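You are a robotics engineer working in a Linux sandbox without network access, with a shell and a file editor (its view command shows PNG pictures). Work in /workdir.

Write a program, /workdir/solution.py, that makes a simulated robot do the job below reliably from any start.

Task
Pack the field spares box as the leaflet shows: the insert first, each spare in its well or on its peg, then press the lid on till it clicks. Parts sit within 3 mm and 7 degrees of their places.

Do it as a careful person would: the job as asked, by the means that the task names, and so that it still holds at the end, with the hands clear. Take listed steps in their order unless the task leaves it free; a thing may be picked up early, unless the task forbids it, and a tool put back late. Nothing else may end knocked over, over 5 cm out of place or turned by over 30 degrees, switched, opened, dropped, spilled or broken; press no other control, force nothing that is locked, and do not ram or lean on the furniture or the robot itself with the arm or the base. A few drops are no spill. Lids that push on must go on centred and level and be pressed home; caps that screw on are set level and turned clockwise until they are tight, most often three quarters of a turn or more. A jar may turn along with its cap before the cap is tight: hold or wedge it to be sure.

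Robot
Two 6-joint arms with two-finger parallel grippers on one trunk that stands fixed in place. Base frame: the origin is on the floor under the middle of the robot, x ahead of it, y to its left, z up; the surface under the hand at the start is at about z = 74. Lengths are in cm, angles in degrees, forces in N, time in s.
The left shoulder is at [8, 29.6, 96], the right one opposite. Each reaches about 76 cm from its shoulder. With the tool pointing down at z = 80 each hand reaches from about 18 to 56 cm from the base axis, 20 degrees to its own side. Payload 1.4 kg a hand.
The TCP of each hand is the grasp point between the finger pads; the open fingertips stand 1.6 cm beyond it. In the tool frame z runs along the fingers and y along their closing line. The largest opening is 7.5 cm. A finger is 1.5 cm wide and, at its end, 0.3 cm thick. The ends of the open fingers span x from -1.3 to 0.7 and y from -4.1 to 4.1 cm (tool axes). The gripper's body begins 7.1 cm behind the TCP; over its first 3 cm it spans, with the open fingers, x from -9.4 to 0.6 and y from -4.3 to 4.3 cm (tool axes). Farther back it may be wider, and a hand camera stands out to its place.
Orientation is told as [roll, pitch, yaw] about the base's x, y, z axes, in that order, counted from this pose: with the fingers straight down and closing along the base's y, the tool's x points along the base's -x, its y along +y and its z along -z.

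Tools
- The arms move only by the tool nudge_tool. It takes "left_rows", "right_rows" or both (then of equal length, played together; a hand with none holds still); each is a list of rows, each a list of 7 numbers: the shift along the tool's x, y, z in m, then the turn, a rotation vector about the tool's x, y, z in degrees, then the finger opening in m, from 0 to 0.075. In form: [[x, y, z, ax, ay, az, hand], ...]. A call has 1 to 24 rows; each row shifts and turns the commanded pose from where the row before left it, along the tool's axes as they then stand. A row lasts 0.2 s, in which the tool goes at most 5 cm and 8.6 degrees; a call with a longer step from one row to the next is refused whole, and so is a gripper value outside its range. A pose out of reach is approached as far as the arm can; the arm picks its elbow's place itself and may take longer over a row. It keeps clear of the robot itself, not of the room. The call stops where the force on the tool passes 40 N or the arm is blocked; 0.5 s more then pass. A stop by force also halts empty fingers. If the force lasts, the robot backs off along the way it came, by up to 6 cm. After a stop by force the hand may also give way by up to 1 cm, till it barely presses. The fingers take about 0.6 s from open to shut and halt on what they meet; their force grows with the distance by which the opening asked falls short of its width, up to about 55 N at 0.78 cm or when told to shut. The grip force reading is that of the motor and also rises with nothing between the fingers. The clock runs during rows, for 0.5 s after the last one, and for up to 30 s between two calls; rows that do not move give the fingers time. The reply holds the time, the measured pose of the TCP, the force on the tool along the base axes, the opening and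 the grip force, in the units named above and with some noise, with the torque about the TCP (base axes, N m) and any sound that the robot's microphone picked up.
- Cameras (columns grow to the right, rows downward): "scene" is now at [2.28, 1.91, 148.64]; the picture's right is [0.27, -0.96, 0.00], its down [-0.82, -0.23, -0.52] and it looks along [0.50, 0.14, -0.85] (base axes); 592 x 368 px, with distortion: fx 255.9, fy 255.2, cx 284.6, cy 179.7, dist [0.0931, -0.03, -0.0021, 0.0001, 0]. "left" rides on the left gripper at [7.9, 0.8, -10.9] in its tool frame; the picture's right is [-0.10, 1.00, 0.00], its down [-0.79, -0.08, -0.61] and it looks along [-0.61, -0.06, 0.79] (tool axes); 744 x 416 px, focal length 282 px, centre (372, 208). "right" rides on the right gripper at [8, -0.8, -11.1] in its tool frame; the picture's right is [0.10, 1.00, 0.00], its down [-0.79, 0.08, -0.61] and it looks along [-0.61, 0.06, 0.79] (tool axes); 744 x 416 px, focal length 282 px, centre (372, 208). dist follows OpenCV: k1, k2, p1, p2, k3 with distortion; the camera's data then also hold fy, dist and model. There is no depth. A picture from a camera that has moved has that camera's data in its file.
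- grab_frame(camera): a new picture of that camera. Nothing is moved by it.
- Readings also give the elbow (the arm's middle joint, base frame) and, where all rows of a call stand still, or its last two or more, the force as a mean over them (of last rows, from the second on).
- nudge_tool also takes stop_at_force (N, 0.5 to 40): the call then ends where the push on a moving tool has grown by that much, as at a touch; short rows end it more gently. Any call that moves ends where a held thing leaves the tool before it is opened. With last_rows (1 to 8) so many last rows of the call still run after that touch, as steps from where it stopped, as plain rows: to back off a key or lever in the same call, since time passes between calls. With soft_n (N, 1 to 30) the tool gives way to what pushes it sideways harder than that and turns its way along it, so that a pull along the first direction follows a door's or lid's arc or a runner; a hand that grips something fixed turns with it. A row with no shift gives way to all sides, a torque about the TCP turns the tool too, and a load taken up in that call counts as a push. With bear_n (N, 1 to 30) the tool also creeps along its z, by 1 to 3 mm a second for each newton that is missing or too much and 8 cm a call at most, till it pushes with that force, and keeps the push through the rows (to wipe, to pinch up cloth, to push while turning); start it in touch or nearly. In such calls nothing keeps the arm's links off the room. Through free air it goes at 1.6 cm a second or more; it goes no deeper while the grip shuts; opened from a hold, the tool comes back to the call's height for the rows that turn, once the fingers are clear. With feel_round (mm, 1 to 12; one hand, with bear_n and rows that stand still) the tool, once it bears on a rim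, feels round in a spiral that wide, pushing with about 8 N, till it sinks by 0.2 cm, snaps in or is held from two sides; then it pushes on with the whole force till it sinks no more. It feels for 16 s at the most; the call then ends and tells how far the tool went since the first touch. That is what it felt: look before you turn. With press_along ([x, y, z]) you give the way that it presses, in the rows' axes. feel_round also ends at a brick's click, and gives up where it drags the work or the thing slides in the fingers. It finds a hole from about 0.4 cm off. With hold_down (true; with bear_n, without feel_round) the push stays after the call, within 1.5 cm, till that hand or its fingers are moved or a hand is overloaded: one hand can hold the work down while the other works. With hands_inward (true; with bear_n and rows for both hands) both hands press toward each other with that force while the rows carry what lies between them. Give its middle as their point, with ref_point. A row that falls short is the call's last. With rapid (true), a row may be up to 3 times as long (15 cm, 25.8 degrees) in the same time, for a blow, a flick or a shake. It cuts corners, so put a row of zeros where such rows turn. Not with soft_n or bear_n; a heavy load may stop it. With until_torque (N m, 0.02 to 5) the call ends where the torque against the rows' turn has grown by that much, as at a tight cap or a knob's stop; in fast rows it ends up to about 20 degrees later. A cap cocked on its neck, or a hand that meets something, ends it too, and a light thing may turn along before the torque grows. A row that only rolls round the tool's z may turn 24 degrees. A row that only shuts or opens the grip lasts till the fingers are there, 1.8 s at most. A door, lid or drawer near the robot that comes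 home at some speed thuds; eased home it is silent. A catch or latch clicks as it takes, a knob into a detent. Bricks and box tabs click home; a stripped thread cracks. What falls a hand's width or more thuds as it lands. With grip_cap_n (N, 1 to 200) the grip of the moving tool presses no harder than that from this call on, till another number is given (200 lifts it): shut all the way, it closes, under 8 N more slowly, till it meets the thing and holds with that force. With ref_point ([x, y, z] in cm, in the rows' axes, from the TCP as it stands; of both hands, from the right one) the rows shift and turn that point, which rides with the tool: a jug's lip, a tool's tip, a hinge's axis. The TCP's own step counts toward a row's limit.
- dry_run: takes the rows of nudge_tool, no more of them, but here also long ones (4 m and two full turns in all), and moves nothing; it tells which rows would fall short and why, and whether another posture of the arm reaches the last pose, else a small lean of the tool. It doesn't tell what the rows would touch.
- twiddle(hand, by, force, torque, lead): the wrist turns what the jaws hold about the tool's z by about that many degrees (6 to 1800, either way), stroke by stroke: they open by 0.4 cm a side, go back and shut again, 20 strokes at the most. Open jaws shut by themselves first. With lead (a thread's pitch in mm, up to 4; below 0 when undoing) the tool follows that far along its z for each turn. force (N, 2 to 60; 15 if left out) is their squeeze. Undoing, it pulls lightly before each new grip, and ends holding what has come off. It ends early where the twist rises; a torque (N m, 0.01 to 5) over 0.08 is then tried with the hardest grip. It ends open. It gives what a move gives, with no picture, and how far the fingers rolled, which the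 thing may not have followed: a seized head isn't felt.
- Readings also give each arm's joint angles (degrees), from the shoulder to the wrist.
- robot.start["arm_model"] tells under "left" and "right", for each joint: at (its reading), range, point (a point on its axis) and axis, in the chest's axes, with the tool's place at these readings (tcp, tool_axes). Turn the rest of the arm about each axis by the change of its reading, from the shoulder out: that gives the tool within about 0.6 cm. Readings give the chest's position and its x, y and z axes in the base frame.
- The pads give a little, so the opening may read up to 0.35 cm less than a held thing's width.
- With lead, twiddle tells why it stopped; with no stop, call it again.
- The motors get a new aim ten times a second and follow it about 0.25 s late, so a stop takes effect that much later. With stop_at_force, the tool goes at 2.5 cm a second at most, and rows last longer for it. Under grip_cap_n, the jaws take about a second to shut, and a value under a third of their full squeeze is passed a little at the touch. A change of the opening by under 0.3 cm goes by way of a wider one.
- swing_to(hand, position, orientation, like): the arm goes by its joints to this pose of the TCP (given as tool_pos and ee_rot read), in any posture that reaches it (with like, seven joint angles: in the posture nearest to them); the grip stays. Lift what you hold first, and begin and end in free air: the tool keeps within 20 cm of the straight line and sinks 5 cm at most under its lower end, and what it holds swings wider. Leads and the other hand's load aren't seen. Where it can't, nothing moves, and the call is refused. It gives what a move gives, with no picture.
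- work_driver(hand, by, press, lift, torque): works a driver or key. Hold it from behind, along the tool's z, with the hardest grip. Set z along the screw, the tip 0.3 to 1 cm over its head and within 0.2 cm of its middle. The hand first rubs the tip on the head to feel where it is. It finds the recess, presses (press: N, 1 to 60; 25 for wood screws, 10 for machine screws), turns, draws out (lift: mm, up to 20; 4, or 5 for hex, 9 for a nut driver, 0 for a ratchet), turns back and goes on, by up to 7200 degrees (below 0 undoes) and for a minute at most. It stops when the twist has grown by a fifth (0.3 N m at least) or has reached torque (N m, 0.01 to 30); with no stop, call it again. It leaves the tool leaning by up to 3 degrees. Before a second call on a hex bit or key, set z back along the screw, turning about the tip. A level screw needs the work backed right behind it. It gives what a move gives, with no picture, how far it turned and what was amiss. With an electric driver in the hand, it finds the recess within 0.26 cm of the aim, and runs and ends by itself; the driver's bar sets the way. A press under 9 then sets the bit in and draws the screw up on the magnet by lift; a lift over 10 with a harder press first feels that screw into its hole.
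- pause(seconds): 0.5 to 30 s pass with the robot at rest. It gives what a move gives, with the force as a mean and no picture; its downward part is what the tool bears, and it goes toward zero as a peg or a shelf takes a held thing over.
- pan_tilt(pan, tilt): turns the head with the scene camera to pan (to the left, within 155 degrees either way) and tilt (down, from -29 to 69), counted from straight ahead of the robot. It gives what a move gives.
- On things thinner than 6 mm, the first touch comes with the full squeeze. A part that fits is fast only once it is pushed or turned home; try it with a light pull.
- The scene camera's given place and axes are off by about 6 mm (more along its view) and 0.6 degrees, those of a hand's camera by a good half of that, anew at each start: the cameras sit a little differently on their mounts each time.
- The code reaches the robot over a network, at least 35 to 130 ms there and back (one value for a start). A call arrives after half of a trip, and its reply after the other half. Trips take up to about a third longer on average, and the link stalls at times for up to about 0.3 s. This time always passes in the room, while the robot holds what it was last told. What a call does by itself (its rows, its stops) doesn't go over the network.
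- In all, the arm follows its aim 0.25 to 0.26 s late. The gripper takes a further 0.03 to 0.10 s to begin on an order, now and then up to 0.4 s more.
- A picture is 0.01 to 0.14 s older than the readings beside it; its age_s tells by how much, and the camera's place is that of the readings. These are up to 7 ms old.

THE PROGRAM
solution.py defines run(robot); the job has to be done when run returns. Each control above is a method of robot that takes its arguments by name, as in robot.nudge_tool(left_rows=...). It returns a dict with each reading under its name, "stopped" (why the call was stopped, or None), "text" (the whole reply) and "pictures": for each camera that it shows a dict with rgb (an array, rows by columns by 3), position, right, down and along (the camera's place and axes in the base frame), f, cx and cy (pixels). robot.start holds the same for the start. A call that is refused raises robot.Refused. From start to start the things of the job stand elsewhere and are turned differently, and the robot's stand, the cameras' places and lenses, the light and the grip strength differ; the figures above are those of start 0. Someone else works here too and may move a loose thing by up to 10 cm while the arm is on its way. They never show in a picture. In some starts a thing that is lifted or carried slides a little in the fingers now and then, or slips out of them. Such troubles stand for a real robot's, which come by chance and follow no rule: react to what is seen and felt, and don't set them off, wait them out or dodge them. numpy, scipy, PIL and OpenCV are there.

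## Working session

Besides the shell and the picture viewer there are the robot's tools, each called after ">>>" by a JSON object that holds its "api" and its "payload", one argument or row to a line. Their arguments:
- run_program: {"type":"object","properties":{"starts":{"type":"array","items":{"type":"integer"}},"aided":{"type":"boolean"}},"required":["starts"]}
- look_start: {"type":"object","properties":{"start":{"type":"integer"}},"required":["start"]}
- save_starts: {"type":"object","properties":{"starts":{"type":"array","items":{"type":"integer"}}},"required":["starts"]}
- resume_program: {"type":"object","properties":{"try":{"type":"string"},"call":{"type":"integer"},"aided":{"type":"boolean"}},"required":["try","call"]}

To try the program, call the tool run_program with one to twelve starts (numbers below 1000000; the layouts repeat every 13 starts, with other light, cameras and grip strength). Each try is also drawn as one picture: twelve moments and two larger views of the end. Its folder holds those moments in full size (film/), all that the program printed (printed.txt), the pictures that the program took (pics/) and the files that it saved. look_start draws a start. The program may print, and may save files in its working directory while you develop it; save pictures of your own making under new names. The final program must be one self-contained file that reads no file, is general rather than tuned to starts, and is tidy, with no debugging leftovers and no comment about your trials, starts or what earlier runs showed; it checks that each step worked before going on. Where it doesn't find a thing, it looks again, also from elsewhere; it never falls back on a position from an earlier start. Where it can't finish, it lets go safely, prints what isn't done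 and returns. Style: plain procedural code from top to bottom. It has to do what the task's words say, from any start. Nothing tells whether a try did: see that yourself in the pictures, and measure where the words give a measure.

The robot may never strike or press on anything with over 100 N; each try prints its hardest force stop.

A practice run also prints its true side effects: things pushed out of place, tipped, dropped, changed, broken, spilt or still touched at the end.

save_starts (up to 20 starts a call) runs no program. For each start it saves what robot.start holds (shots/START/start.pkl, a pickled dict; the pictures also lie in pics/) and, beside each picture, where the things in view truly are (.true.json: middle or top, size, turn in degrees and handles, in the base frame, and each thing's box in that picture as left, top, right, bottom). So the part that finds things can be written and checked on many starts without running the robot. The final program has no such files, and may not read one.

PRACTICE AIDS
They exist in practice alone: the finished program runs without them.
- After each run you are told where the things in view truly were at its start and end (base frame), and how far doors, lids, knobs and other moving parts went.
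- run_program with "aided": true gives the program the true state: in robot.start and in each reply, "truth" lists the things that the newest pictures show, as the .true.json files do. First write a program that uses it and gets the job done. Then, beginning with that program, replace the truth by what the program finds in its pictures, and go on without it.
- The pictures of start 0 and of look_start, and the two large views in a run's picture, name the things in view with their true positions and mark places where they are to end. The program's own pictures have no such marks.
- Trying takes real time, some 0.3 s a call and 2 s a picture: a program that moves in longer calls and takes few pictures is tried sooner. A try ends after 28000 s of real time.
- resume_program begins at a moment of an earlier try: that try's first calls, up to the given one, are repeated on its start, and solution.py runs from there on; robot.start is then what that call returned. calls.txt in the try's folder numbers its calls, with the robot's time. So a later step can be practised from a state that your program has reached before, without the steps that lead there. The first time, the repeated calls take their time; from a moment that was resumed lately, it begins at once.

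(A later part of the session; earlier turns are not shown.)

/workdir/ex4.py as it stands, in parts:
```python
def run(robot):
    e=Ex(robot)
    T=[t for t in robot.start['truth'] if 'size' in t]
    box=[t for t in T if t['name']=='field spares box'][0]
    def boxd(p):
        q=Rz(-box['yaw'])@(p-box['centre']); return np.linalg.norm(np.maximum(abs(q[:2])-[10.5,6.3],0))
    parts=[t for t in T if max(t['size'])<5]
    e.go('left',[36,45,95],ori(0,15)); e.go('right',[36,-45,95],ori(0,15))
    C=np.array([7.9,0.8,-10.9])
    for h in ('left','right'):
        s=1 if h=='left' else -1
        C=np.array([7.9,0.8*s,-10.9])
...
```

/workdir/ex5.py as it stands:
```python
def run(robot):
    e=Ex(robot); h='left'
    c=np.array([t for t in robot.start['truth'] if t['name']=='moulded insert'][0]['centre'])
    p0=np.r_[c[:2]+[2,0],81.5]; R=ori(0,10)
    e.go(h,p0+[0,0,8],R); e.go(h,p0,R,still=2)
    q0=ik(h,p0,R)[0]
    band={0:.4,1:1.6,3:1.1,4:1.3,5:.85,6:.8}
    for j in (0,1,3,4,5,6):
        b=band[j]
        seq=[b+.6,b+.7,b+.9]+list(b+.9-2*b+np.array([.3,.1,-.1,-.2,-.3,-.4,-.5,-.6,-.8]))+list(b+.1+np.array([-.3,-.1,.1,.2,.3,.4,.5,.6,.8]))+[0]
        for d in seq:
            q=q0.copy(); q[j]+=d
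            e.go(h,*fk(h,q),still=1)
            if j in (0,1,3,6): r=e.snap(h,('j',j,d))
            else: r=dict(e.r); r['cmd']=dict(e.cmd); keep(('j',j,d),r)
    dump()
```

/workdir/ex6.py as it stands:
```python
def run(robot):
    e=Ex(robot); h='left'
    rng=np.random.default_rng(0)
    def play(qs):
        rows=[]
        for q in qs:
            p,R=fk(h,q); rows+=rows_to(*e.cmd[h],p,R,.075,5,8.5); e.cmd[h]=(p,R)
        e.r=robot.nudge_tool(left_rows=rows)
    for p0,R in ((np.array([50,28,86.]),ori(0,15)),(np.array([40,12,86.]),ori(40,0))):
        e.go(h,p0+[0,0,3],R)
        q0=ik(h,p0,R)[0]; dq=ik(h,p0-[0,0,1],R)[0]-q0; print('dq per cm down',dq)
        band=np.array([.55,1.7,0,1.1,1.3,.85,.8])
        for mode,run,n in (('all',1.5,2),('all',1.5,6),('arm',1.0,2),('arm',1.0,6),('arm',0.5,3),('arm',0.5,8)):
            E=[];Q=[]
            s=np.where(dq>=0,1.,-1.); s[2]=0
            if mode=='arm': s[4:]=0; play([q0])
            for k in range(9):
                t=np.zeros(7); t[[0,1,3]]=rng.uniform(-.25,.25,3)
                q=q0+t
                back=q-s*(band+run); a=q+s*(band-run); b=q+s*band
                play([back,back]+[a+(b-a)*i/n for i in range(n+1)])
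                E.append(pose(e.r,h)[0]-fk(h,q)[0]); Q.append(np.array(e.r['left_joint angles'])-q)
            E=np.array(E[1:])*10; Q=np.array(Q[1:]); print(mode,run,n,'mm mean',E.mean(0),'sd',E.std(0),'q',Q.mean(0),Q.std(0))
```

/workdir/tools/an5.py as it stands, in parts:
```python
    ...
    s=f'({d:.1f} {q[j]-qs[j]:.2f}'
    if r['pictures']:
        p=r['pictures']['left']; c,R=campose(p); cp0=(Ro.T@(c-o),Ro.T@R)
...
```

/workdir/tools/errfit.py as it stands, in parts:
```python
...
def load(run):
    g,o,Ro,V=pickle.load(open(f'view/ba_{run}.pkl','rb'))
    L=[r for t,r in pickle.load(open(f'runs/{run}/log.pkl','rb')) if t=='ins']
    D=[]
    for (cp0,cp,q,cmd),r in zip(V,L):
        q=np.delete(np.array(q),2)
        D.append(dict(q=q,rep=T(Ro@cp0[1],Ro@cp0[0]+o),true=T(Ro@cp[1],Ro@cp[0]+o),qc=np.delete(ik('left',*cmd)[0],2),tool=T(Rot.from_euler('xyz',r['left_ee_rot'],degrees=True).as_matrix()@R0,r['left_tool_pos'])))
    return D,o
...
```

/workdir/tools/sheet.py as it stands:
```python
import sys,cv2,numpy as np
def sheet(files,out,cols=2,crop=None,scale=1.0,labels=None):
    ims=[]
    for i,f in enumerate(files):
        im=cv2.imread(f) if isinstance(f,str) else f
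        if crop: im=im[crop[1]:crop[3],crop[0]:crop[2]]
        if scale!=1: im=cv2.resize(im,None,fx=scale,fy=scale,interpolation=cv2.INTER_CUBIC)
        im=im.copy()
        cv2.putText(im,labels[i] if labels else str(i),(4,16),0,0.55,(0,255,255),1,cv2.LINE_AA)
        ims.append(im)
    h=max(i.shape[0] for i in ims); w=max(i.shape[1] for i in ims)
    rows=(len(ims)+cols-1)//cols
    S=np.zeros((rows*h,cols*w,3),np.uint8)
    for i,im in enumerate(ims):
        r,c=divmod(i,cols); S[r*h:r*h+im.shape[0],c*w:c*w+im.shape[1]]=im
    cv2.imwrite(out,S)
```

View /workdir/view/a.png

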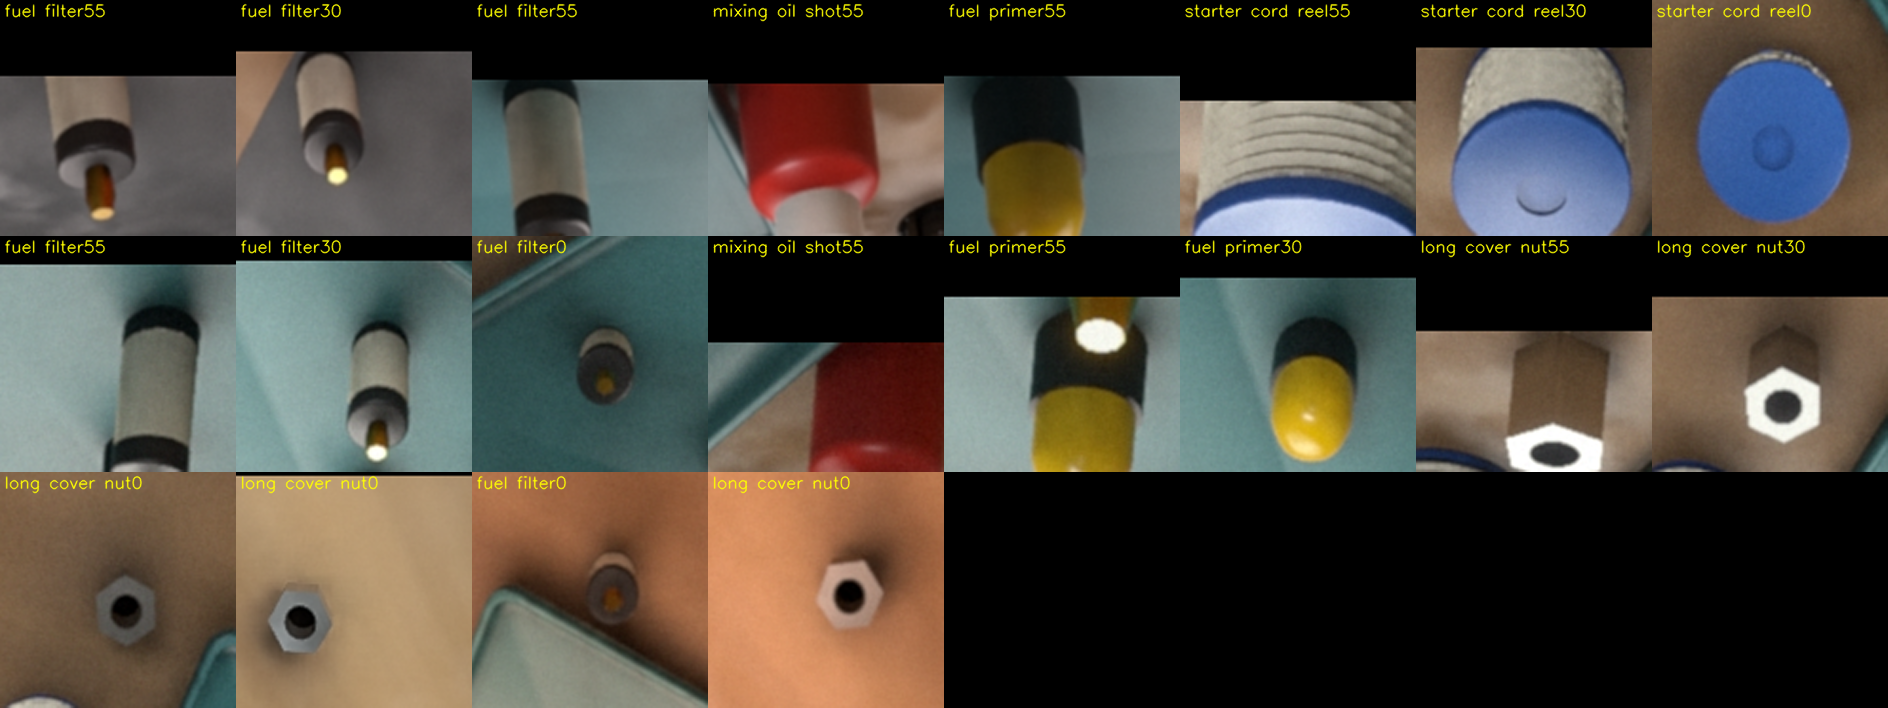

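```bash
mkdir -p /workdir/src; cd /workdir/src; cat > a_geometry.py <<'E'
"""Pack the field spares box: the insert, the nine spares, then the lid.

Lengths are in cm and joint angles in degrees; poses are 4 x 4 matrices.
Outline models of the things are fitted to every picture. A Kalman filter joins
the fits into one estimate of the things, the cameras and the arms' errors.
"""
import cv2
import numpy as np
from scipy.spatial import ConvexHull
from scipy.spatial.transform import Rotation

# ---------------------------------------------------------------- geometry

TABLE = 74.0
TRAY_FLOOR = 0.4
SIDE = {'left': 1, 'right': -1}
DOWN = np.diag([-1.0, 1.0, -1.0, 1.0])
JOINT_LOW = np.array([-148, -88, 2, -88, 2, -118])
JOINT_HIGH = np.array([173, 118, 175, 88, 178, 118])
UPPER_ARM, FOREARM, FOREARM_BEND = 26.4, np.hypot(24.5, 6), np.arctan2(6, 24.5)


def unit(v):
    return v / (np.linalg.norm(v, axis=-1, keepdims=True) + 1e-12)


def shift(x=0.0, y=0.0, z=0.0):
    pose = np.eye(4)
    pose[:3, 3] = x, y, z
    return pose


def turn(axis, degrees):
    return as_pose(np.r_[0, 0, 0, np.eye(3)['xyz'.index(axis)] * np.radians(degrees)])


def as_pose(step):
    """The pose for a shift and a rotation vector (radians)."""
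    pose = shift(*step[:3])
    pose[:3, :3] = cv2.Rodrigues(np.array(step[3:], float))[0]
    return pose


def as_step(pose):
    return np.r_[pose[:3, 3], Rotation.from_matrix(pose[:3, :3]).as_rotvec()]


def inverse(pose):
    back = np.eye(4)
    back[:3, :3] = pose[:3, :3].T
    back[:3, 3] = -pose[:3, 3] @ pose[:3, :3]
    return back


def carry(pose, points):
    return points @ pose[:3, :3].T + pose[:3, 3]


def adjoint(pose):
    """Turns a small step in a pose's own axes into a twist in its parent's."""
    matrix = np.zeros((6, 6))
    matrix[:3, :3] = matrix[3:, 3:] = pose[:3, :3]
    matrix[:3, 3:] = np.cross(pose[:3, 3], pose[:3, :3].T).T
    return matrix


def heading(pose):
    return np.degrees(np.arctan2(pose[1, 0], pose[0, 0]))


def lean(pose):
    return np.degrees(np.arccos(np.clip(pose[2, 2], -1, 1)))


def tool_pose(position, yaw, tilt, roll=0.0):
    """Fingers down, leaning by tilt toward yaw, with the camera on the near side."""
    return shift(*position) @ turn('z', yaw) @ turn('y', -tilt) @ DOWN @ turn('z', roll)


def arm_chain(hand, joints):
    """The tool's pose, and each joint's axis and a point on it."""
    side = SIDE[hand]
    axes = np.array([[0, 0, -side], [0, 1, 0], [0, 1, 0], [0, 1, 0], [side, 0, 0], [0, 0, side]], float)
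    links = [(6, 30 * side, 96), (2, 0, 0), (0, 0, UPPER_ARM), (24.5, 0, 6), (0, 0, -7.4), (0, 0, 0)]
    angles = np.radians(joints - np.array([0, 0, 90, 90, 90, 0]))
    pose, points = np.eye(4), np.zeros((6, 3))
    for j in range(6):
        pose = pose @ as_pose(np.r_[links[j], axes[j] * angles[j]])
        axes[j], points[j] = pose[:3, :3] @ axes[j], pose[:3, 3]
    return pose @ shift(-4.4, 0, -16.63) @ DOWN, axes, points


def joints_for(hand, poses):
    """Joint angles for one tool pose or an array of them; NaN beyond the arm's length."""
    side = SIDE[hand]
    x_axis, y_axis, z_axis, place = (poses[..., :3, k] for k in range(4))
    wrist = place - 16.63 * z_axis - 4.4 * x_axis - [6, 30 * side, 96]
    azimuth = np.arctan2(wrist[..., 1], wrist[..., 0])
    cos, sin = np.cos(azimuth), np.sin(azimuth)
    out_z = cos * z_axis[..., 0] + sin * z_axis[..., 1]
    across_x, across_y, across_z = (cos * a[..., 1] - sin * a[..., 0] for a in (x_axis, y_axis, z_axis))
    pitch = np.arctan2(-out_z, -z_axis[..., 2])
    out = np.hypot(wrist[..., 0], wrist[..., 1]) - 2 + 7.4 * np.sin(pitch)
    up = wrist[..., 2] + 7.4 * np.cos(pitch)
    fold = (out ** 2 + up ** 2 - UPPER_ARM ** 2 - FOREARM ** 2) / (2 * UPPER_ARM * FOREARM)
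    bend = np.arccos(np.where(np.abs(fold) < 1, fold, np.nan))
    shoulder = np.arctan2(out, up) - np.arctan2(FOREARM * np.sin(bend), UPPER_ARM + FOREARM * np.cos(bend))
    elbow = bend + FOREARM_BEND
    return np.degrees(np.stack([
        -side * azimuth, shoulder, elbow, np.pi + pitch - shoulder - elbow,
        np.pi / 2 + side * np.arcsin(np.clip(across_z, -1, 1)),
        side * np.arctan2(-across_x, across_y)], axis=-1))


E
cat > b_models.py <<'E'
# ---------------------------------------------------------------- models
# A model has creases (points with their direction), skin (points with their
# normal, colour and whether the surface is curved) and convex solids (planes).

ANY, ORANGE, RED, YELLOW, GREEN, BLUE, PALE, DARK, GREY = range(9)
BOX = dict(length=21.0, width=12.6, height=5.8, wall=0.3, floor=0.2)
INSERT = dict(length=20.1, width=11.7, top=1.5, floor=0.4, peg=2.8, rib=(0, -0.3, 3.3, 0.9, 4.0))
LID = dict(length=21.0, width=12.6, plug=0.6, top=0.9, handle=(0, 0, 5.7, 1.1, 2.65))
# Each spare's seat in the leaflet's order: kind, x and y on the insert, radius of the well or peg.
SEATS = [
    ('pot', 7.2, 2.8, 1.85), ('oil', -1.8, 3.4, 1.35), ('reel', -7.0, 2.6, 2.15),
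    ('primer', -0.4, -3.6, 1.15), ('filter', -8.0, -3.4, 0.8), ('filter', -4.6, -3.4, 0.8),
    ('nut', 4.0, -3.4, 0.37), ('nut', 7.8, -3.4, 0.37), ('sprocket', 2.6, 3.4, 0.7)]
ON_PEG = ('nut', 'sprocket')
# Turned shapes from the foot up: radius, height, and the colour up to the next point.
PROFILES = {
    'pot': [(1.8, 0, PALE), (1.8, 2.3, GREEN), (1.8, 3.2, GREEN), (0, 3.2, ANY)],
    'oil': [(1.3, 0, RED), (1.3, 2.7, RED), (1.2, 2.9, RED), (0.9, 3.05, PALE), (0.9, 4.0, PALE), (0, 4.0, ANY)],
    'reel': [(2.1, 0, BLUE), (2.1, 0.3, PALE), (2.1, 2.7, BLUE), (2.1, 3.0, BLUE), (0, 3.0, ANY)],
    'primer': [(1.1, 0, DARK), (1.1, 1.3, ANY), (1.0, 1.3, YELLOW), (1.0, 2.2, YELLOW), (0.9, 2.6, YELLOW),
               (0.65, 2.9, YELLOW), (0.35, 3.05, YELLOW), (0, 3.1, ANY)],
    'filter': [(0.75, 0, DARK), (0.75, 0.35, PALE), (0.75, 2.5, DARK), (0.75, 2.95, GREY), (0.24, 2.95, ANY),
               (0.24, 3.7, ANY), (0, 3.7, ANY)],
    'sprocket': [(1.65, 0, DARK), (1.65, 1.3, GREY), (0.75, 1.3, DARK), (0, 1.3, ANY)]}
NUT = dict(flats=1.6, height=1.6, hole=0.42)
# A finger from its tip back: z, its two edges along x, and its thickness.
FINGER = [(1.6, -0.5, 0.65, 0.2), (-0.6, -2.26, 0.65, 0.5), (-4.4, -5.3, 0.65, 1.9), (-7.1, -7.5, 0.65, 2.0)]
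OPEN = 7.5


def new_model():
    return dict(creases=[], skin=[], solids=[])


def spread(start, end, step):
    """Evenly spaced points between two ends."""
    count = max(1, round(np.linalg.norm(np.subtract(end, start)) / step))
    return start + np.outer((np.arange(count) + 0.5) / count, np.subtract(end, start))


def circle(count):
    angle = np.arange(count) * 2 * np.pi / count
    return np.c_[np.cos(angle), np.sin(angle), np.zeros(count)]


def rectangle(x, y, length, width, z):
    return np.array([[x + a * length / 2, y + b * width / 2, z] for a, b in ((1, 1), (-1, 1), (-1, -1), (1, -1))])


def add_line(model, start, end, step):
    points = spread(start, end, step)
    model['creases'].append(np.c_[points, np.tile(unit(np.subtract(end, start)), (len(points), 1))])


def add_outline(model, corners, step):
    for start, end in zip(corners, np.roll(corners, -1, axis=0)):
        add_line(model, start, end, step)


def add_circle(model, centre, radius):
    ring = circle(int(np.clip(radius * 24, 12, 36)))
    model['creases'].append(np.c_[centre + radius * ring, np.cross([0, 0, 1], ring)])


def add_skin(model, points, normals, colour, curved=False):
    ones = np.ones((len(points), 1))
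    model['skin'].append(np.c_[points, ones * normals, ones * colour, ones * curved])


def add_face(model, corners, colour, step):
    """Colour samples on a rectangle whose corners run anticlockwise seen from outside."""
    along, across = corners[1] - corners[0], corners[3] - corners[0]
    points = spread(corners[0], corners[1], step)[:, None] + spread(np.zeros(3), across, step)
    add_skin(model, points.reshape(-1, 3), unit(np.cross(along, across)), colour)


def add_solid(model, corners):
    model['solids'].append(np.unique(ConvexHull(corners).equations.round(6), axis=0))
    model.setdefault('corners', []).append(corners)


def add_prism(model, foot, height, colour, step):
    top = foot + [0, 0, height]
    add_solid(model, np.r_[foot, top])
    add_outline(model, foot, step)
    add_outline(model, top, step)
    for k in range(len(foot)):
        add_line(model, foot[k], top[k], step)
        add_face(model, np.array([foot[k - 1], foot[k], top[k], top[k - 1]]), colour, 3 * step)


def add_turned(model, profile, x=0.0, y=0.0):
    ring, last = circle(36), None
    for (r0, z0, colour), (r1, z1, _) in zip(profile, profile[1:]):
        slope = unit(np.array([z1 - z0, r0 - r1]))
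        if last is None or colour != last[1] or slope @ last[0] < 0.8:
            add_circle(model, [x, y, z0], r0)
        last = slope, colour
        for r, z in spread((r0, z0), (r1, z1), 0.25):
            add_skin(model, [x, y, z] + r * ring, slope[0] * ring + [0, 0, slope[1]], colour, slope[0] > 0.1)
        if z1 > z0:
            add_solid(model, np.r_[[x, y, z0] + r0 * ring[::3], [x, y, z1] + r1 * ring[::3]])


def finished(model, symmetry):
    """Packs a model into arrays. It looks the same after a turn by symmetry degrees (0: any turn)."""
    planes = np.tile([0.0, 0.0, 0.0, -1.0], (len(model['solids']), max(map(len, model['solids'])), 1))
    for k, solid in enumerate(model['solids']):
        planes[k, :len(solid)] = solid
    corners = np.vstack(model['corners'])
    low, high = corners.min(0), corners.max(0)
    middle = (low + high) / 2
    return dict(creases=np.vstack(model['creases']), skin=np.vstack(model['skin'] or [np.zeros((0, 8))]),
                planes=planes, size=high - low, middle=middle, symmetry=symmetry,
                radius=np.linalg.norm(corners - middle, axis=1).max())


def box_model():
    model = new_model()
    length, width, height, wall, floor = BOX.values()
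    outer = rectangle(0, 0, length, width, 0)
    inner = rectangle(0, 0, length - 2 * wall, width - 2 * wall, floor)
    outer_top, inner_top = outer + [0, 0, height], inner + [0, 0, height - floor]
    for outline in (outer, outer_top, inner_top, inner):
        add_outline(model, outline, 0.5)
    for k in range(4):
        add_line(model, outer[k], outer_top[k], 0.5)
        add_solid(model, np.array([c[j] for c in (outer, outer_top, inner_top, inner) for j in (k - 1, k)]))
        add_face(model, np.array([inner[k], inner[k - 1], inner_top[k - 1], inner_top[k]]), ORANGE, 2)
        if k % 2 == 0:
            add_face(model, np.array([outer[k - 1], outer[k], outer_top[k], outer_top[k - 1]]), ORANGE, 2)
    add_face(model, inner, ORANGE, 2)
    return finished(model, 180)


def insert_model():
    model = new_model()
    length, width, top = INSERT['length'], INSERT['width'], INSERT['top']
    add_prism(model, rectangle(0, 0, length, width, 0), top, DARK, 0.5)
    add_face(model, rectangle(0, 0, length, width, top), GREY, 1.5)
    add_prism(model, rectangle(*INSERT['rib'][:4], top), INSERT['rib'][4] - top, DARK, 0.4)
    for kind, x, y, radius in SEATS:
        if kind in ON_PEG:
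            add_turned(model, [(radius, top, ANY), (radius, INSERT['peg'], ANY), (0, INSERT['peg'], ANY)], x, y)
        else:
            add_circle(model, [x, y, top], radius)
    return finished(model, 360)


def lid_model():
    model = new_model()
    length, width, plug, top = LID['length'], LID['width'], LID['plug'], LID['top']
    add_prism(model, rectangle(0, 0, length, width, plug), top - plug, ORANGE, 0.5)
    add_face(model, rectangle(0, 0, length, width, top), ORANGE, 1.5)
    add_solid(model, np.vstack([rectangle(0, 0, length - 2 * BOX['wall'], width - 2 * BOX['wall'], z) for z in (0, plug)]))
    add_prism(model, rectangle(*LID['handle'][:4], top), LID['handle'][4] - top, DARK, 0.3)
    return finished(model, 180)


def nut_model():
    model = new_model()
    flats, height, hole = NUT.values()
    add_prism(model, circle(6) * flats / np.sqrt(3), height, ANY, 0.2)
    add_circle(model, [0, 0, height], hole)
    add_skin(model, circle(12) * (hole + flats / 2) / 2 + [0, 0, height], [0, 0, 1], GREY)
    add_skin(model, circle(6) * hole / 3 + [0, 0, height], [0, 0, 1], DARK)
    return finished(model, 60)


def turned_model(profile):
    model = new_model()
    add_turned(model, profile)
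    return finished(model, 0)


def finger_sections(opening, side):
    return np.array([[[x, side * (opening / 2 + y), z] for x, y in ((back, 0), (front, 0), (front, thick), (back, thick))]
                     for z, back, front, thick in FINGER])


def gripper_model(opening):
    model = new_model()
    for side in (1, -1):
        sections = finger_sections(opening, side)
        add_outline(model, sections[0], 0.15)
        for k in range(len(sections) - 1):
            add_solid(model, sections[k:k + 2].reshape(-1, 3))
            if k < 2:
                add_line(model, sections[k, 0], sections[k + 1, 0], 0.2)
                add_line(model, sections[k, 2], sections[k + 1, 2], 0.2)
    add_solid(model, np.r_[rectangle(-4.4, 0, 10, 9.6, -7.1), rectangle(-4.4, 0, 10, 9.6, -14)])
    return finished(model, 360)


def all_models():
    models = {kind: turned_model(profile) for kind, profile in PROFILES.items()}
    return dict(models, box=box_model(), insert=insert_model(), lid=lid_model(), nut=nut_model())


MODELS = all_models()

E
cat > c_filter.py <<'E'
# ---------------------------------------------------------------- the estimate
# Frames hang on one another: a thing on the room, on the box or on a hand; a
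# hand on its arm's foot; a camera on its hand. Each has six error states, and
# each arm eleven more: joint offsets, flex under its weight and gear play.

ARM_SPREAD = np.array([1.5, 1.5, 1.5, 3, 3, 3, 0.3, 0.3, 0.3, 0.15, 0.1])
ARM_USUAL = np.array([0, 0, 0, 0, 0, 0, 0.3, 0.4, 0.4, 0.15, 0.07])
WOBBLE = np.r_[[0.04] * 3, np.radians([0.12] * 3)]
STATES = 200
FRAMES, ARMS, STATE = {}, {}, {}


def sigmas(across, up, tilt, yaw):
    return np.r_[across, across, up, np.radians([tilt, tilt, yaw])]


def set_frame(name, parent, pose, covariance, **more):
    """Places a frame anew, forgetting what was known of it."""
    if name not in FRAMES:
        FRAMES[name] = dict(states=slice(22 + 6 * len(FRAMES), 28 + 6 * len(FRAMES)))
    FRAMES[name].update(more, parent=parent, pose=pose)
    own = FRAMES[name]['states']
    STATE['cov'][own] = STATE['cov'][:, own] = 0
    STATE['cov'][own, own] = covariance if np.ndim(covariance) == 2 else np.diag(np.square(covariance))


def loosen(name, spread_by):
    own = FRAMES[name]['states']
    STATE['cov'][own, own] += np.diag(np.square(spread_by))


def rehang(name, parent):
    """Hangs a frame on another parent without moving it or losing what is known."""
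    pose, slope = between(parent, name)
    change = np.eye(STATES)
    change[FRAMES[name]['states']] = slope
    STATE['cov'] = change @ STATE['cov'] @ change.T
    FRAMES[name].update(parent=parent, pose=pose)


def joint_errors(hand, joints, lag):
    """How each of an arm's eleven states adds to its joint angles."""
    tool, axes, points = arm_chain(hand, joints)
    weight_at = carry(tool, np.array([2.0, 0, -11]))
    lever = np.einsum('ij,ij->i', axes, np.cross(weight_at - points, [0, 0, -1])) / [1, 40, 25, 10, 1, 1]
    return np.c_[np.eye(6), np.diag(lever)[:, 1:4], -np.diag(np.clip(lag / 0.3, -1, 1))[:, :2]]


def note_joints(hand, joints):
    """Takes in a reading. The part of the arm's error that follows no rule fades as it moves."""
    arm, own = ARMS[hand], FRAMES[hand]['states']
    kept = np.exp(-np.linalg.norm(joints - arm['joints']) / 25)
    STATE['cov'][own] *= kept
    STATE['cov'][:, own] *= kept
    loosen(hand, WOBBLE * np.sqrt(1 - kept ** 2))
    FRAMES[hand]['pose'] = as_pose(kept * as_step(FRAMES[hand]['pose']))
    arm.update(joints=joints, effect=joint_errors(hand, joints, arm['command'] - joints), chain=None)


def locate(name):
    """A frame's pose in the room, and its twist for a change of each state."""
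    if name is None:
        return np.eye(4), np.zeros((6, STATES))
    frame = FRAMES[name]
    pose, slope = locate(frame['parent'])
    if name in ARMS:
        arm = ARMS[name]
        if arm['chain'] is None:
            tool, axes, points = arm_chain(name, arm['joints'] + arm['effect'] @ arm['errors'])
            arm['chain'] = tool, np.radians(np.c_[np.cross(points, axes), axes].T) @ arm['effect']
        slope[:, arm['states']] = adjoint(pose) @ arm['chain'][1]
        pose = pose @ arm['chain'][0]
    pose = pose @ frame['pose']
    slope[:, frame['states']] = adjoint(pose)
    return pose, slope


def where(name):
    return locate(name)[0]


def between(first, second):
    """The second frame as seen from the first, and its step for a change of each state."""
    (pose_a, slope_a), (pose_b, slope_b) = locate(first), locate(second)
    return inverse(pose_a) @ pose_b, adjoint(inverse(pose_b)) @ (slope_b - slope_a)


def learn(slope, information, pull, settle=True):
    """Kalman update by a measurement of one relative pose, given in information form."""
    cov = STATE['cov']
    gain = cov @ slope.T @ np.linalg.inv(information @ slope @ cov @ slope.T + np.eye(6))
    change = gain @ pull
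    if settle:
        cov = cov - gain @ information @ slope @ cov
        STATE['cov'] = (cov + cov.T) / 2
    for frame in FRAMES.values():
        frame['pose'] = frame['pose'] @ as_pose(change[frame['states']])
    for arm in ARMS.values():
        arm.update(errors=arm['errors'] + change[arm['states']], chain=None)


def read_tool(reply, hand):
    pose = shift(*reply[hand + '_tool_pos'])
    pose[:3, :3] = Rotation.from_euler('xyz', reply[hand + '_ee_rot'], degrees=True).as_matrix()
    return pose @ DOWN


def read_camera(picture):
    pose = shift(*picture['position'])
    pose[:3, :3] = Rotation.from_matrix(np.transpose([picture['right'], picture['down'], picture['along']])).as_matrix()
    return pose


def begin_estimate(start):
    FRAMES.clear()
    STATE.update(cov=np.zeros((STATES, STATES)), random=np.random.default_rng(0))
    for k, hand in enumerate(SIDE):
        tool = read_tool(start, hand)
        joints, own = joints_for(hand, tool), slice(11 * k, 11 * k + 11)
        mount = inverse(tool) @ read_camera(start['pictures'][hand])
        ARMS[hand] = dict(states=own, errors=ARM_USUAL.copy(), joints=joints, command=joints, mount=mount)
        STATE['cov'][own, own] = np.diag(ARM_SPREAD ** 2)
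        set_frame(hand + ' foot', None, np.eye(4), np.zeros(6))
        spread_at_foot = adjoint(shift(6, 30 * SIDE[hand], 96)) * sigmas(0.5, 0.5, 0.4, 0.2)
        set_frame(hand + ' foot', None, np.eye(4), spread_at_foot @ spread_at_foot.T)
        set_frame(hand, hand + ' foot', np.eye(4), WOBBLE, model=gripper_model(start[hand + '_grip_width']))
        set_frame(hand + ' camera', hand, mount, sigmas(0.25, 0.25, 0.35, 0.35))
        note_joints(hand, joints)


E
cat > d_vision.py <<'E'
# ---------------------------------------------------------------- fitting models to a picture

def prepare(camera, picture):
    """Undistorts a picture and maps its edges (as doubled angles, at three blurs) and its colours."""
    lens = np.array([[picture['f'], 0, picture['cx'] - 0.5],
                     [0, picture.get('fy', picture['f']), picture['cy'] - 0.5], [0, 0, 1]])
    rgb = np.asarray(picture['rgb'], np.float32)
    if 'dist' in picture:
        maps = cv2.initUndistortRectifyMap(lens, np.array(picture['dist'], float), None, lens, rgb.shape[1::-1], cv2.CV_32F)
        rgb = cv2.remap(rgb, *maps, cv2.INTER_CUBIC, borderMode=cv2.BORDER_REPLICATE)
    image = cv2.GaussianBlur(rgb, (0, 0), 0.6)
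    dx, dy = cv2.Scharr(image, -1, 1, 0) / 32, cv2.Scharr(image, -1, 0, 1) / 32
    xx, yy, xy = (dx * dx).sum(2), (dy * dy).sum(2), (dx * dy).sum(2)
    faint = np.hypot(1.5 * np.sqrt(np.median(xx + yy)), 0.04 * image.mean(2)).astype(np.float32)
    edges = np.dstack([xx - yy, 2 * xy]) / (xx + yy + faint ** 2 + 0.1)[..., None]
    return dict(camera=camera + ' camera', image=image, faint=faint, focal=np.diag(lens)[:2], centre=lens[:2, 2],
                edges=[edges] + [cv2.GaussianBlur(edges, (0, 0), blur) for blur in (1.2, 2.5)])


def project(shot, points):
    return points[..., :2] / np.maximum(points[..., 2:], 0.1) * shot['focal'] + shot['centre']


def sample(image, pixels, method=cv2.INTER_LINEAR):
    """Values at an array (rows by columns by 2) of pixel positions; zero outside the picture."""
    return cv2.remap(image, pixels.astype(np.float32), None, method)


def in_picture(shot, points, border=3):
    pixels = project(shot, points)
    last = np.array(shot['image'].shape[1::-1]) - 1
    return (points[..., 2] > 2) & (pixels > border).all(-1) & (pixels < last - border).all(-1)


def blocked(model, eye, points, grow):
    """Which points lie in or behind a model's solids, seen from eye (all in the model's axes)."""
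    rays = points - eye
    nearest = np.clip(rays @ (model['middle'] - eye) / (rays * rays).sum(1), 0, 1)
    near = np.linalg.norm(eye + nearest[:, None] * rays - model['middle'], axis=1) < model['radius'] + 0.3
    result = np.zeros(len(points), bool)
    if near.any():
        normals, offsets = model['planes'][..., :3], model['planes'][..., 3] - grow
        approach = np.tensordot(rays[near], normals, (1, 2)) + 1e-9
        meets = -(normals @ eye + offsets) / approach
        enters = np.where(approach < 0, meets, 0).max(2)
        result[near] = (enters < np.where(approach > 0, meets, 1).min(2).clip(max=1)).any(1)
    return result


def scenery(shot, without=()):
    """The models that may hide something, each with the camera's pose in its own axes."""
    camera = where(shot['camera'])
    return [(frame['model'], inverse(where(name)) @ camera) for name, frame in FRAMES.items()
            if 'model' in frame and name not in without and not frame.get('lost')]


def outlook(shot, model, pose, others=(), most=400):
    """The edge points, their directions and the colour spots that a model at this pose (camera axes) shows."""
    eye, skin = inverse(pose)[:3, 3], model['skin']
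    sight = unit(eye - skin[:, :3])
    facing = (sight * skin[:, 3:6]).sum(1)
    limb = (skin[:, 7] > 0) & (np.abs(facing) < 0.087 * np.linalg.norm(sight[:, :2], axis=1))
    edges = np.r_[model['creases'], np.c_[skin[limb, :3], unit(np.cross(skin[limb, 3:6], sight[limb]))]]
    spots = skin[(facing > 0.35) & (skin[:, 6] != ANY)]
    edges, spots = edges[::len(edges) // (2 * most) + 1], spots[::len(spots) // (most // 4) + 1]
    points = np.r_[edges[:, :3], spots[:, :3]]
    bare = ~blocked(model, eye, points, -0.01)
    seen = carry(pose, points)
    shown = bare & in_picture(shot, seen)
    for other, camera in others:
        if shown.any():
            shown[shown] = ~blocked(other, camera[:3, 3], carry(camera, seen[shown]), 0.1)
    count = len(edges)
    view = dict(points=edges[shown[:count], :3], spots=spots[shown[count:], :3],
                colours=spots[shown[count:], 6].astype(int), share=shown[:count].sum() / max(1, bare[:count].sum()))
    view['pixels'] = project(shot, carry(pose, view['points']))
    along = unit(project(shot, carry(pose, view['points'] + 0.01 * edges[shown[:count], 3:])) - view['pixels'])
    view['normals'] = along[:, ::-1] * [1, -1]
    view['doubled'] = np.c_[along[:, 1] ** 2 - along[:, 0] ** 2, -2 * along[:, 0] * along[:, 1]]
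    return view


def pixel_slopes(shot, pose, points, normals):
    """How far each edge point moves across its edge, in pixels, for a small step of the model."""
    seen = carry(pose, points)
    across = normals * shot['focal'] / seen[:, 2:]
    push = np.c_[across, -(across * seen[:, :2]).sum(1) / seen[:, 2]] @ pose[:3, :3]
    return np.c_[push, np.cross(points, push)]


def edge_scores(shot, view, pose, steps, blur):
    """How well the model's edges lie on the picture's after each of these steps."""
    keep = slice(None, None, len(view['points']) // 100 + 1)
    points = view['points'][keep]
    moved = points + steps[:, None, :3] + np.cross(steps[:, None, 3:], points)
    return (sample(shot['edges'][blur], project(shot, carry(pose, moved))) * view['doubled'][keep]).sum(2).mean(1)


def rough_step(shot, view, pose, cov):
    """The likeliest of many random steps of the model, narrowed down from coarse to fine."""
    slopes = pixel_slopes(shot, pose, view['points'], view['normals'])
    stiffness = slopes.T @ slopes / len(slopes)
    doubt = np.sqrt(np.trace(stiffness @ cov))
    best, unlikely = np.zeros(6), np.linalg.inv(cov)
    for blur, width, count in ((2, np.inf, 5000), (2, 5, 1000), (1, 2, 500)):
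        if doubt > (6 if width == np.inf else width / 2):
            narrowed = np.linalg.inv(unlikely + stiffness / width ** 2)
            steps = np.r_[[best], best + STATE['random'].normal(size=(count, 6)) @ np.linalg.cholesky(narrowed).T]
            scores = edge_scores(shot, view, pose, steps, blur) - 0.003 * ((steps @ unlikely) * steps).sum(1)
            best = steps[scores.argmax()]
    return best


def nearest_edges(shot, view, reach):
    """For each edge point, how far along its normal the picture's edge lies, and whether there is one."""
    offsets = np.arange(-reach - 1, reach + 1.01, 0.5)
    normals = view['normals']
    line = view['pixels'][:, None] + offsets[:, None] * normals[:, None]
    along = normals[:, None, ::-1] * [1, -1]
    profile = sum(sample(shot['image'], line + k * along, cv2.INTER_CUBIC) for k in (-0.8, 0, 0.8)) / 3
    strength = np.linalg.norm(profile[:, 2:] - profile[:, :-2], axis=2) / sample(shot['faint'] + 0.3, line[:, 1:-1]).clip(0.3)
    before, here, after = strength[:, :-2], strength[:, 1:-1], strength[:, 2:]
    aligned = (sample(shot['edges'][0], line[:, 2:-2]) * view['doubled'][:, None]).sum(2)
    merit = (here >= before) & (here > after) & (aligned > 0.2)
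    merit = merit * np.minimum(here, 4) * np.exp(-2 * (offsets[2:-2] / reach) ** 2)
    pick = np.arange(len(merit)), merit.argmax(1)
    between_samples = (before - after)[pick] / np.minimum((before - 2 * here + after)[pick], -1e-6) / 4
    return offsets[2:-2][pick[1]] + between_samples.clip(-0.5, 0.5), merit[pick] > 0


def fit(shot, model, pose, cov, others):
    """Fits a model to the picture, from a pose (camera axes) known to within cov. None if too little shows."""
    cov = cov + np.eye(6) * 1e-9
    view = outlook(shot, model, pose, others)
    if len(view['points']) < 12:
        return None
    step = rough_step(shot, view, pose, cov)
    for reach in (4, 2.5, 1.5):
        now = pose @ as_pose(step)
        view = outlook(shot, model, now, others)
        if len(view['points']) < 12:
            return None
        gaps, found = nearest_edges(shot, view, reach)
        slopes = pixel_slopes(shot, now, view['points'], view['normals'])
        wanted = gaps + slopes @ step
        distinct = len(np.unique(view['pixels'] // 4, axis=0))
        worth = min(distinct, 40) / len(gaps) / 0.4 ** 2
        for _ in range(4):
            weights = worth * found / (1 + ((wanted - slopes @ step) / (0.3 * reach)) ** 2)
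            information, pull = slopes.T @ (weights[:, None] * slopes), slopes.T @ (weights * wanted)
            step = np.linalg.solve(cov @ information + np.eye(6), cov @ pull)
    misses = wanted - slopes @ step
    return dict(view, step=step, pose=pose @ as_pose(step), information=information, pull=pull, distinct=distinct,
                surprise=step @ np.linalg.solve(cov, step), misses=misses, found=found,
                edge_match=np.mean(found / (1 + (misses / 0.8) ** 4)))


E
cd ..; cat > tools/lib.py <<'E'
import glob,pickle,sys,time,os
os.chdir('/workdir')
_src=''.join(open(f).read() for f in sorted(glob.glob('src/[a-x]_*.py')))
open('/tmp/_lib.py','w').write(_src)
exec(compile(_src,'/tmp/_lib.py','exec'))
sys.path.insert(0,'/workdir/tools')
from sheet import sheet
np.set_printoptions(precision=2,suppress=True,linewidth=190)
KIND={'field spares box':'box','moulded insert':'insert','starter cord reel':'reel','fuel filter':'filter','mixing oil shot':'oil','gear grease pot':'pot','fuel primer':'primer','rim sprocket':'sprocket','long cover nut':'nut','spares box lid':'lid'}
def truth_things(truth):
    out={}
    for t in truth:
        if t['name'] in KIND:
            k=KIND[t['name']]; n=k if k not in('nut','filter') else k+(' 2' if k+' 1' in out else ' 1')
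            out[n]=(k,shift(t['centre'][0],t['centre'][1],t['foot_top_z'][0])@turn('z',t['yaw']),t)
    return out
def cmd_pose(c):
    T=shift(*c[0]); T[:3,:3]=c[1]; return T
def replay_state(d):
    for h in SIDE:
        if 'cmd' in d:
            q=joints_for(h,cmd_pose(d['cmd'][h]))
            if np.isfinite(q).all(): ARMS[h]['command']=q
        tool=read_tool(d,h)
        if h in d.get('pictures',{}): tool=read_camera(d['pictures'][h])@inverse(ARMS[h]['mount'])
        note_joints(h,joints_for(h,tool)); FRAMES[h]['model']=gripper_model(d[h+'_grip_width'])
def draw(shot,fits,s=2,crop=None):
    im=cv2.resize(shot['image'].clip(0,255).astype(np.uint8)[:,:,::-1],None,fx=s,fy=s,interpolation=cv2.INTER_CUBIC).copy()
    for n,f in fits.items():
        if f is None: continue
        px=project(shot,carry(f['pose'],f['points']))
        good=f['found']&(np.abs(f['misses'])<.8) if 'found' in f else np.ones(len(px),bool)
        for p,g in zip(px,good):
            cv2.circle(im,tuple((((p+.5)*s-.5)*16).astype(int)),10 if s<4 else 18,(0,255,0) if g else (255,0,255),-1,cv2.LINE_AA,4)
    return im
E
cat > /tmp/a.py <<'E'
exec(open('/workdir/tools/lib.py').read())
q=np.array([20,30,80,40,70,30.])
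for h in SIDE: print(joints_for(h,arm_chain(h,q)[0]))
L=pickle.load(open(f'runs/010_start{sys.argv[1]}/log.pkl','rb'))
begin_estimate(L[0][1])
for h in SIDE: print(ARMS[h]['joints'],L[0][1][h+'_joint angles'])
TH=truth_things(L[1][1]['truth'])
for n,(k,T,t) in TH.items(): set_frame(n,None,T,sigmas(.04,.02,.1,.4),model=MODELS[k],kind=k)
ims=[]
for tag,d in L[1:]:
    replay_state(d); cam,pic=list(d['pictures'].items())[0]
    if cam=='scene': set_frame('scene camera',None,read_camera(pic),sigmas(.5,.8,.5,.5))
    t0=time.time(); shot=prepare(cam,pic); fits={}; txt=''
    for n in ([cam] if cam in SIDE else [])+['box','insert','lid']+[n for n in TH if n not in('box','insert','lid')]:
        for rep in range(2):
            pose,slope=between(shot['camera'],n)
            f=fits[n]=fit(shot,FRAMES[n]['model'],pose,slope@STATE['cov']@slope.T,scenery(shot,[n]))
            if f is None: break
            big=np.linalg.norm(f['step'][:3])>.5 and rep==0
            if f['edge_match']>.4 and f['surprise']<30 and f['share']>.3: learn(slope,f['information'],f['pull'],not big)
            if not big: break
        if f: txt+=f" {n}:{f['edge_match']:.2f}/{f['surprise']:.0f}"
    print(cam,f'{time.time()-t0:.2f}',txt); ims.append(draw(shot,fits))
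for h in SIDE: print(ARMS[h]['errors'],as_step(inverse(ARMS[h]['mount'])@FRAMES[h+' camera']['pose'])*[1,1,1,57,57,57])
for i,im in enumerate(ims): cv2.imwrite(f'view/f{i}.png',im)
E
export OMP_NUM_THREADS=1 OPENBLAS_NUM_THREADS=1; python3 /tmp/a.py 0
```

```text
[20. 30. 80. 40. 70. 30.]
[20. 30. 80. 40. 70. 30.]
[12.06  7.68 99.39 72.03 90.08 11.66] [12.1, 7.7, 0.0, 99.4, 72.0, 90.1, 11.6]
[-21.35   7.06 101.01  73.22  90.27 -20.75] [-21.4, 7.0, 0.0, 101.1, 73.1, 90.3, -20.8]
scene 0.44  box:0.68/1 insert:0.77/1 lid:0.82/2 reel:0.90/1 filter 1:0.50/0 filter 2:0.33/0 oil:0.74/0 pot:0.65/0 primer:0.62/0 sprocket:0.78/2 nut 1:0.47/0 nut 2:0.38/0
left 0.87  left:0.69/1 box:0.70/0 insert:0.18/4 lid:0.55/6 reel:0.47/6 filter 1:0.50/8 pot:0.67/5 primer:0.21/5 sprocket:0.21/2 nut 1:0.43/4 nut 2:0.18/3
left 0.33  left:0.71/1 box:0.57/2 insert:0.31/1 lid:0.60/29 reel:0.64/6 filter 1:0.55/8 filter 2:0.18/0 oil:0.42/3 pot:0.45/4 primer:0.13/1 sprocket:0.20/4 nut 1:0.42/11 nut 2:0.21/4
left 0.26  left:0.70/1 box:0.64/18 insert:0.79/3 lid:0.64/0 reel:0.66/10 filter 2:0.38/4 oil:0.53/14 pot:0.73/1 primer:0.33/1 sprocket:0.70/43
left 0.24  left:0.71/0 box:0.70/2 lid:0.63/1 reel:0.81/3 filter 2:0.47/8 oil:0.63/5 pot:0.79/2
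left 0.30  left:0.73/0 box:0.58/14 reel:0.74/5 filter 2:0.27/1 oil:0.43/14 pot:0.39/1 primer:0.48/11 sprocket:0.71/22 nut 2:0.51/0
left 0.28  left:0.66/0 box:0.58/31 insert:0.70/1 lid:0.72/2 reel:0.75/9
right 0.71  right:0.68/1 box:0.83/0 insert:0.69/2 lid:0.71/3 filter 1:0.58/1 filter 2:0.71/5 oil:0.72/1 pot:0.73/7 primer:0.88/1 sprocket:0.93/0 nut 1:0.52/0 nut 2:0.45/0
right 0.39  right:0.70/0 box:0.76/1 insert:0.72/6 lid:0.79/2 filter 1:0.58/1 filter 2:0.69/10 oil:0.71/1 pot:0.81/3 primer:0.87/1 sprocket:0.87/2 nut 1:0.51/0 nut 2:0.52/2
right 0.25  right:0.67/0 box:0.73/5 lid:0.69/5 reel:0.82/4 filter 2:0.65/3 oil:0.75/0 pot:0.84/1
right 0.21  right:0.68/0 box:0.73/3 lid:0.76/0 reel:0.88/1 oil:0.76/2 pot:0.87/0
right 0.34  right:0.68/0 box:0.48/18 lid:0.70/6 reel:0.39/5 filter 1:0.40/12 filter 2:0.30/13 oil:0.35/53 pot:0.73/68 nut 1:0.25/8
right 0.24  right:0.68/0 filter 2:0.66/3 oil:0.57/7 pot:0.77/2
[ 0.46  0.38 -1.12  1.48  0.31  0.03  0.98  0.18 -0.56  0.27  0.08] [ 0.07  0.11 -0.88  1.26 -0.06 -0.44]
[ 0.19 -0.14 -0.13 -0.56  1.01  2.02  0.55  0.41 -0.    0.22  0.05] [-0.25  0.26  1.03  1.23 -0.34  0.13]
```

```bash
cd /workdir; python3 -c "
import sys; sys.path.insert(0,'tools')
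from sheet import sheet
sheet(['view/f1.png','view/f7.png'],'view/a.png',1)"
```

```text
(no output)
```

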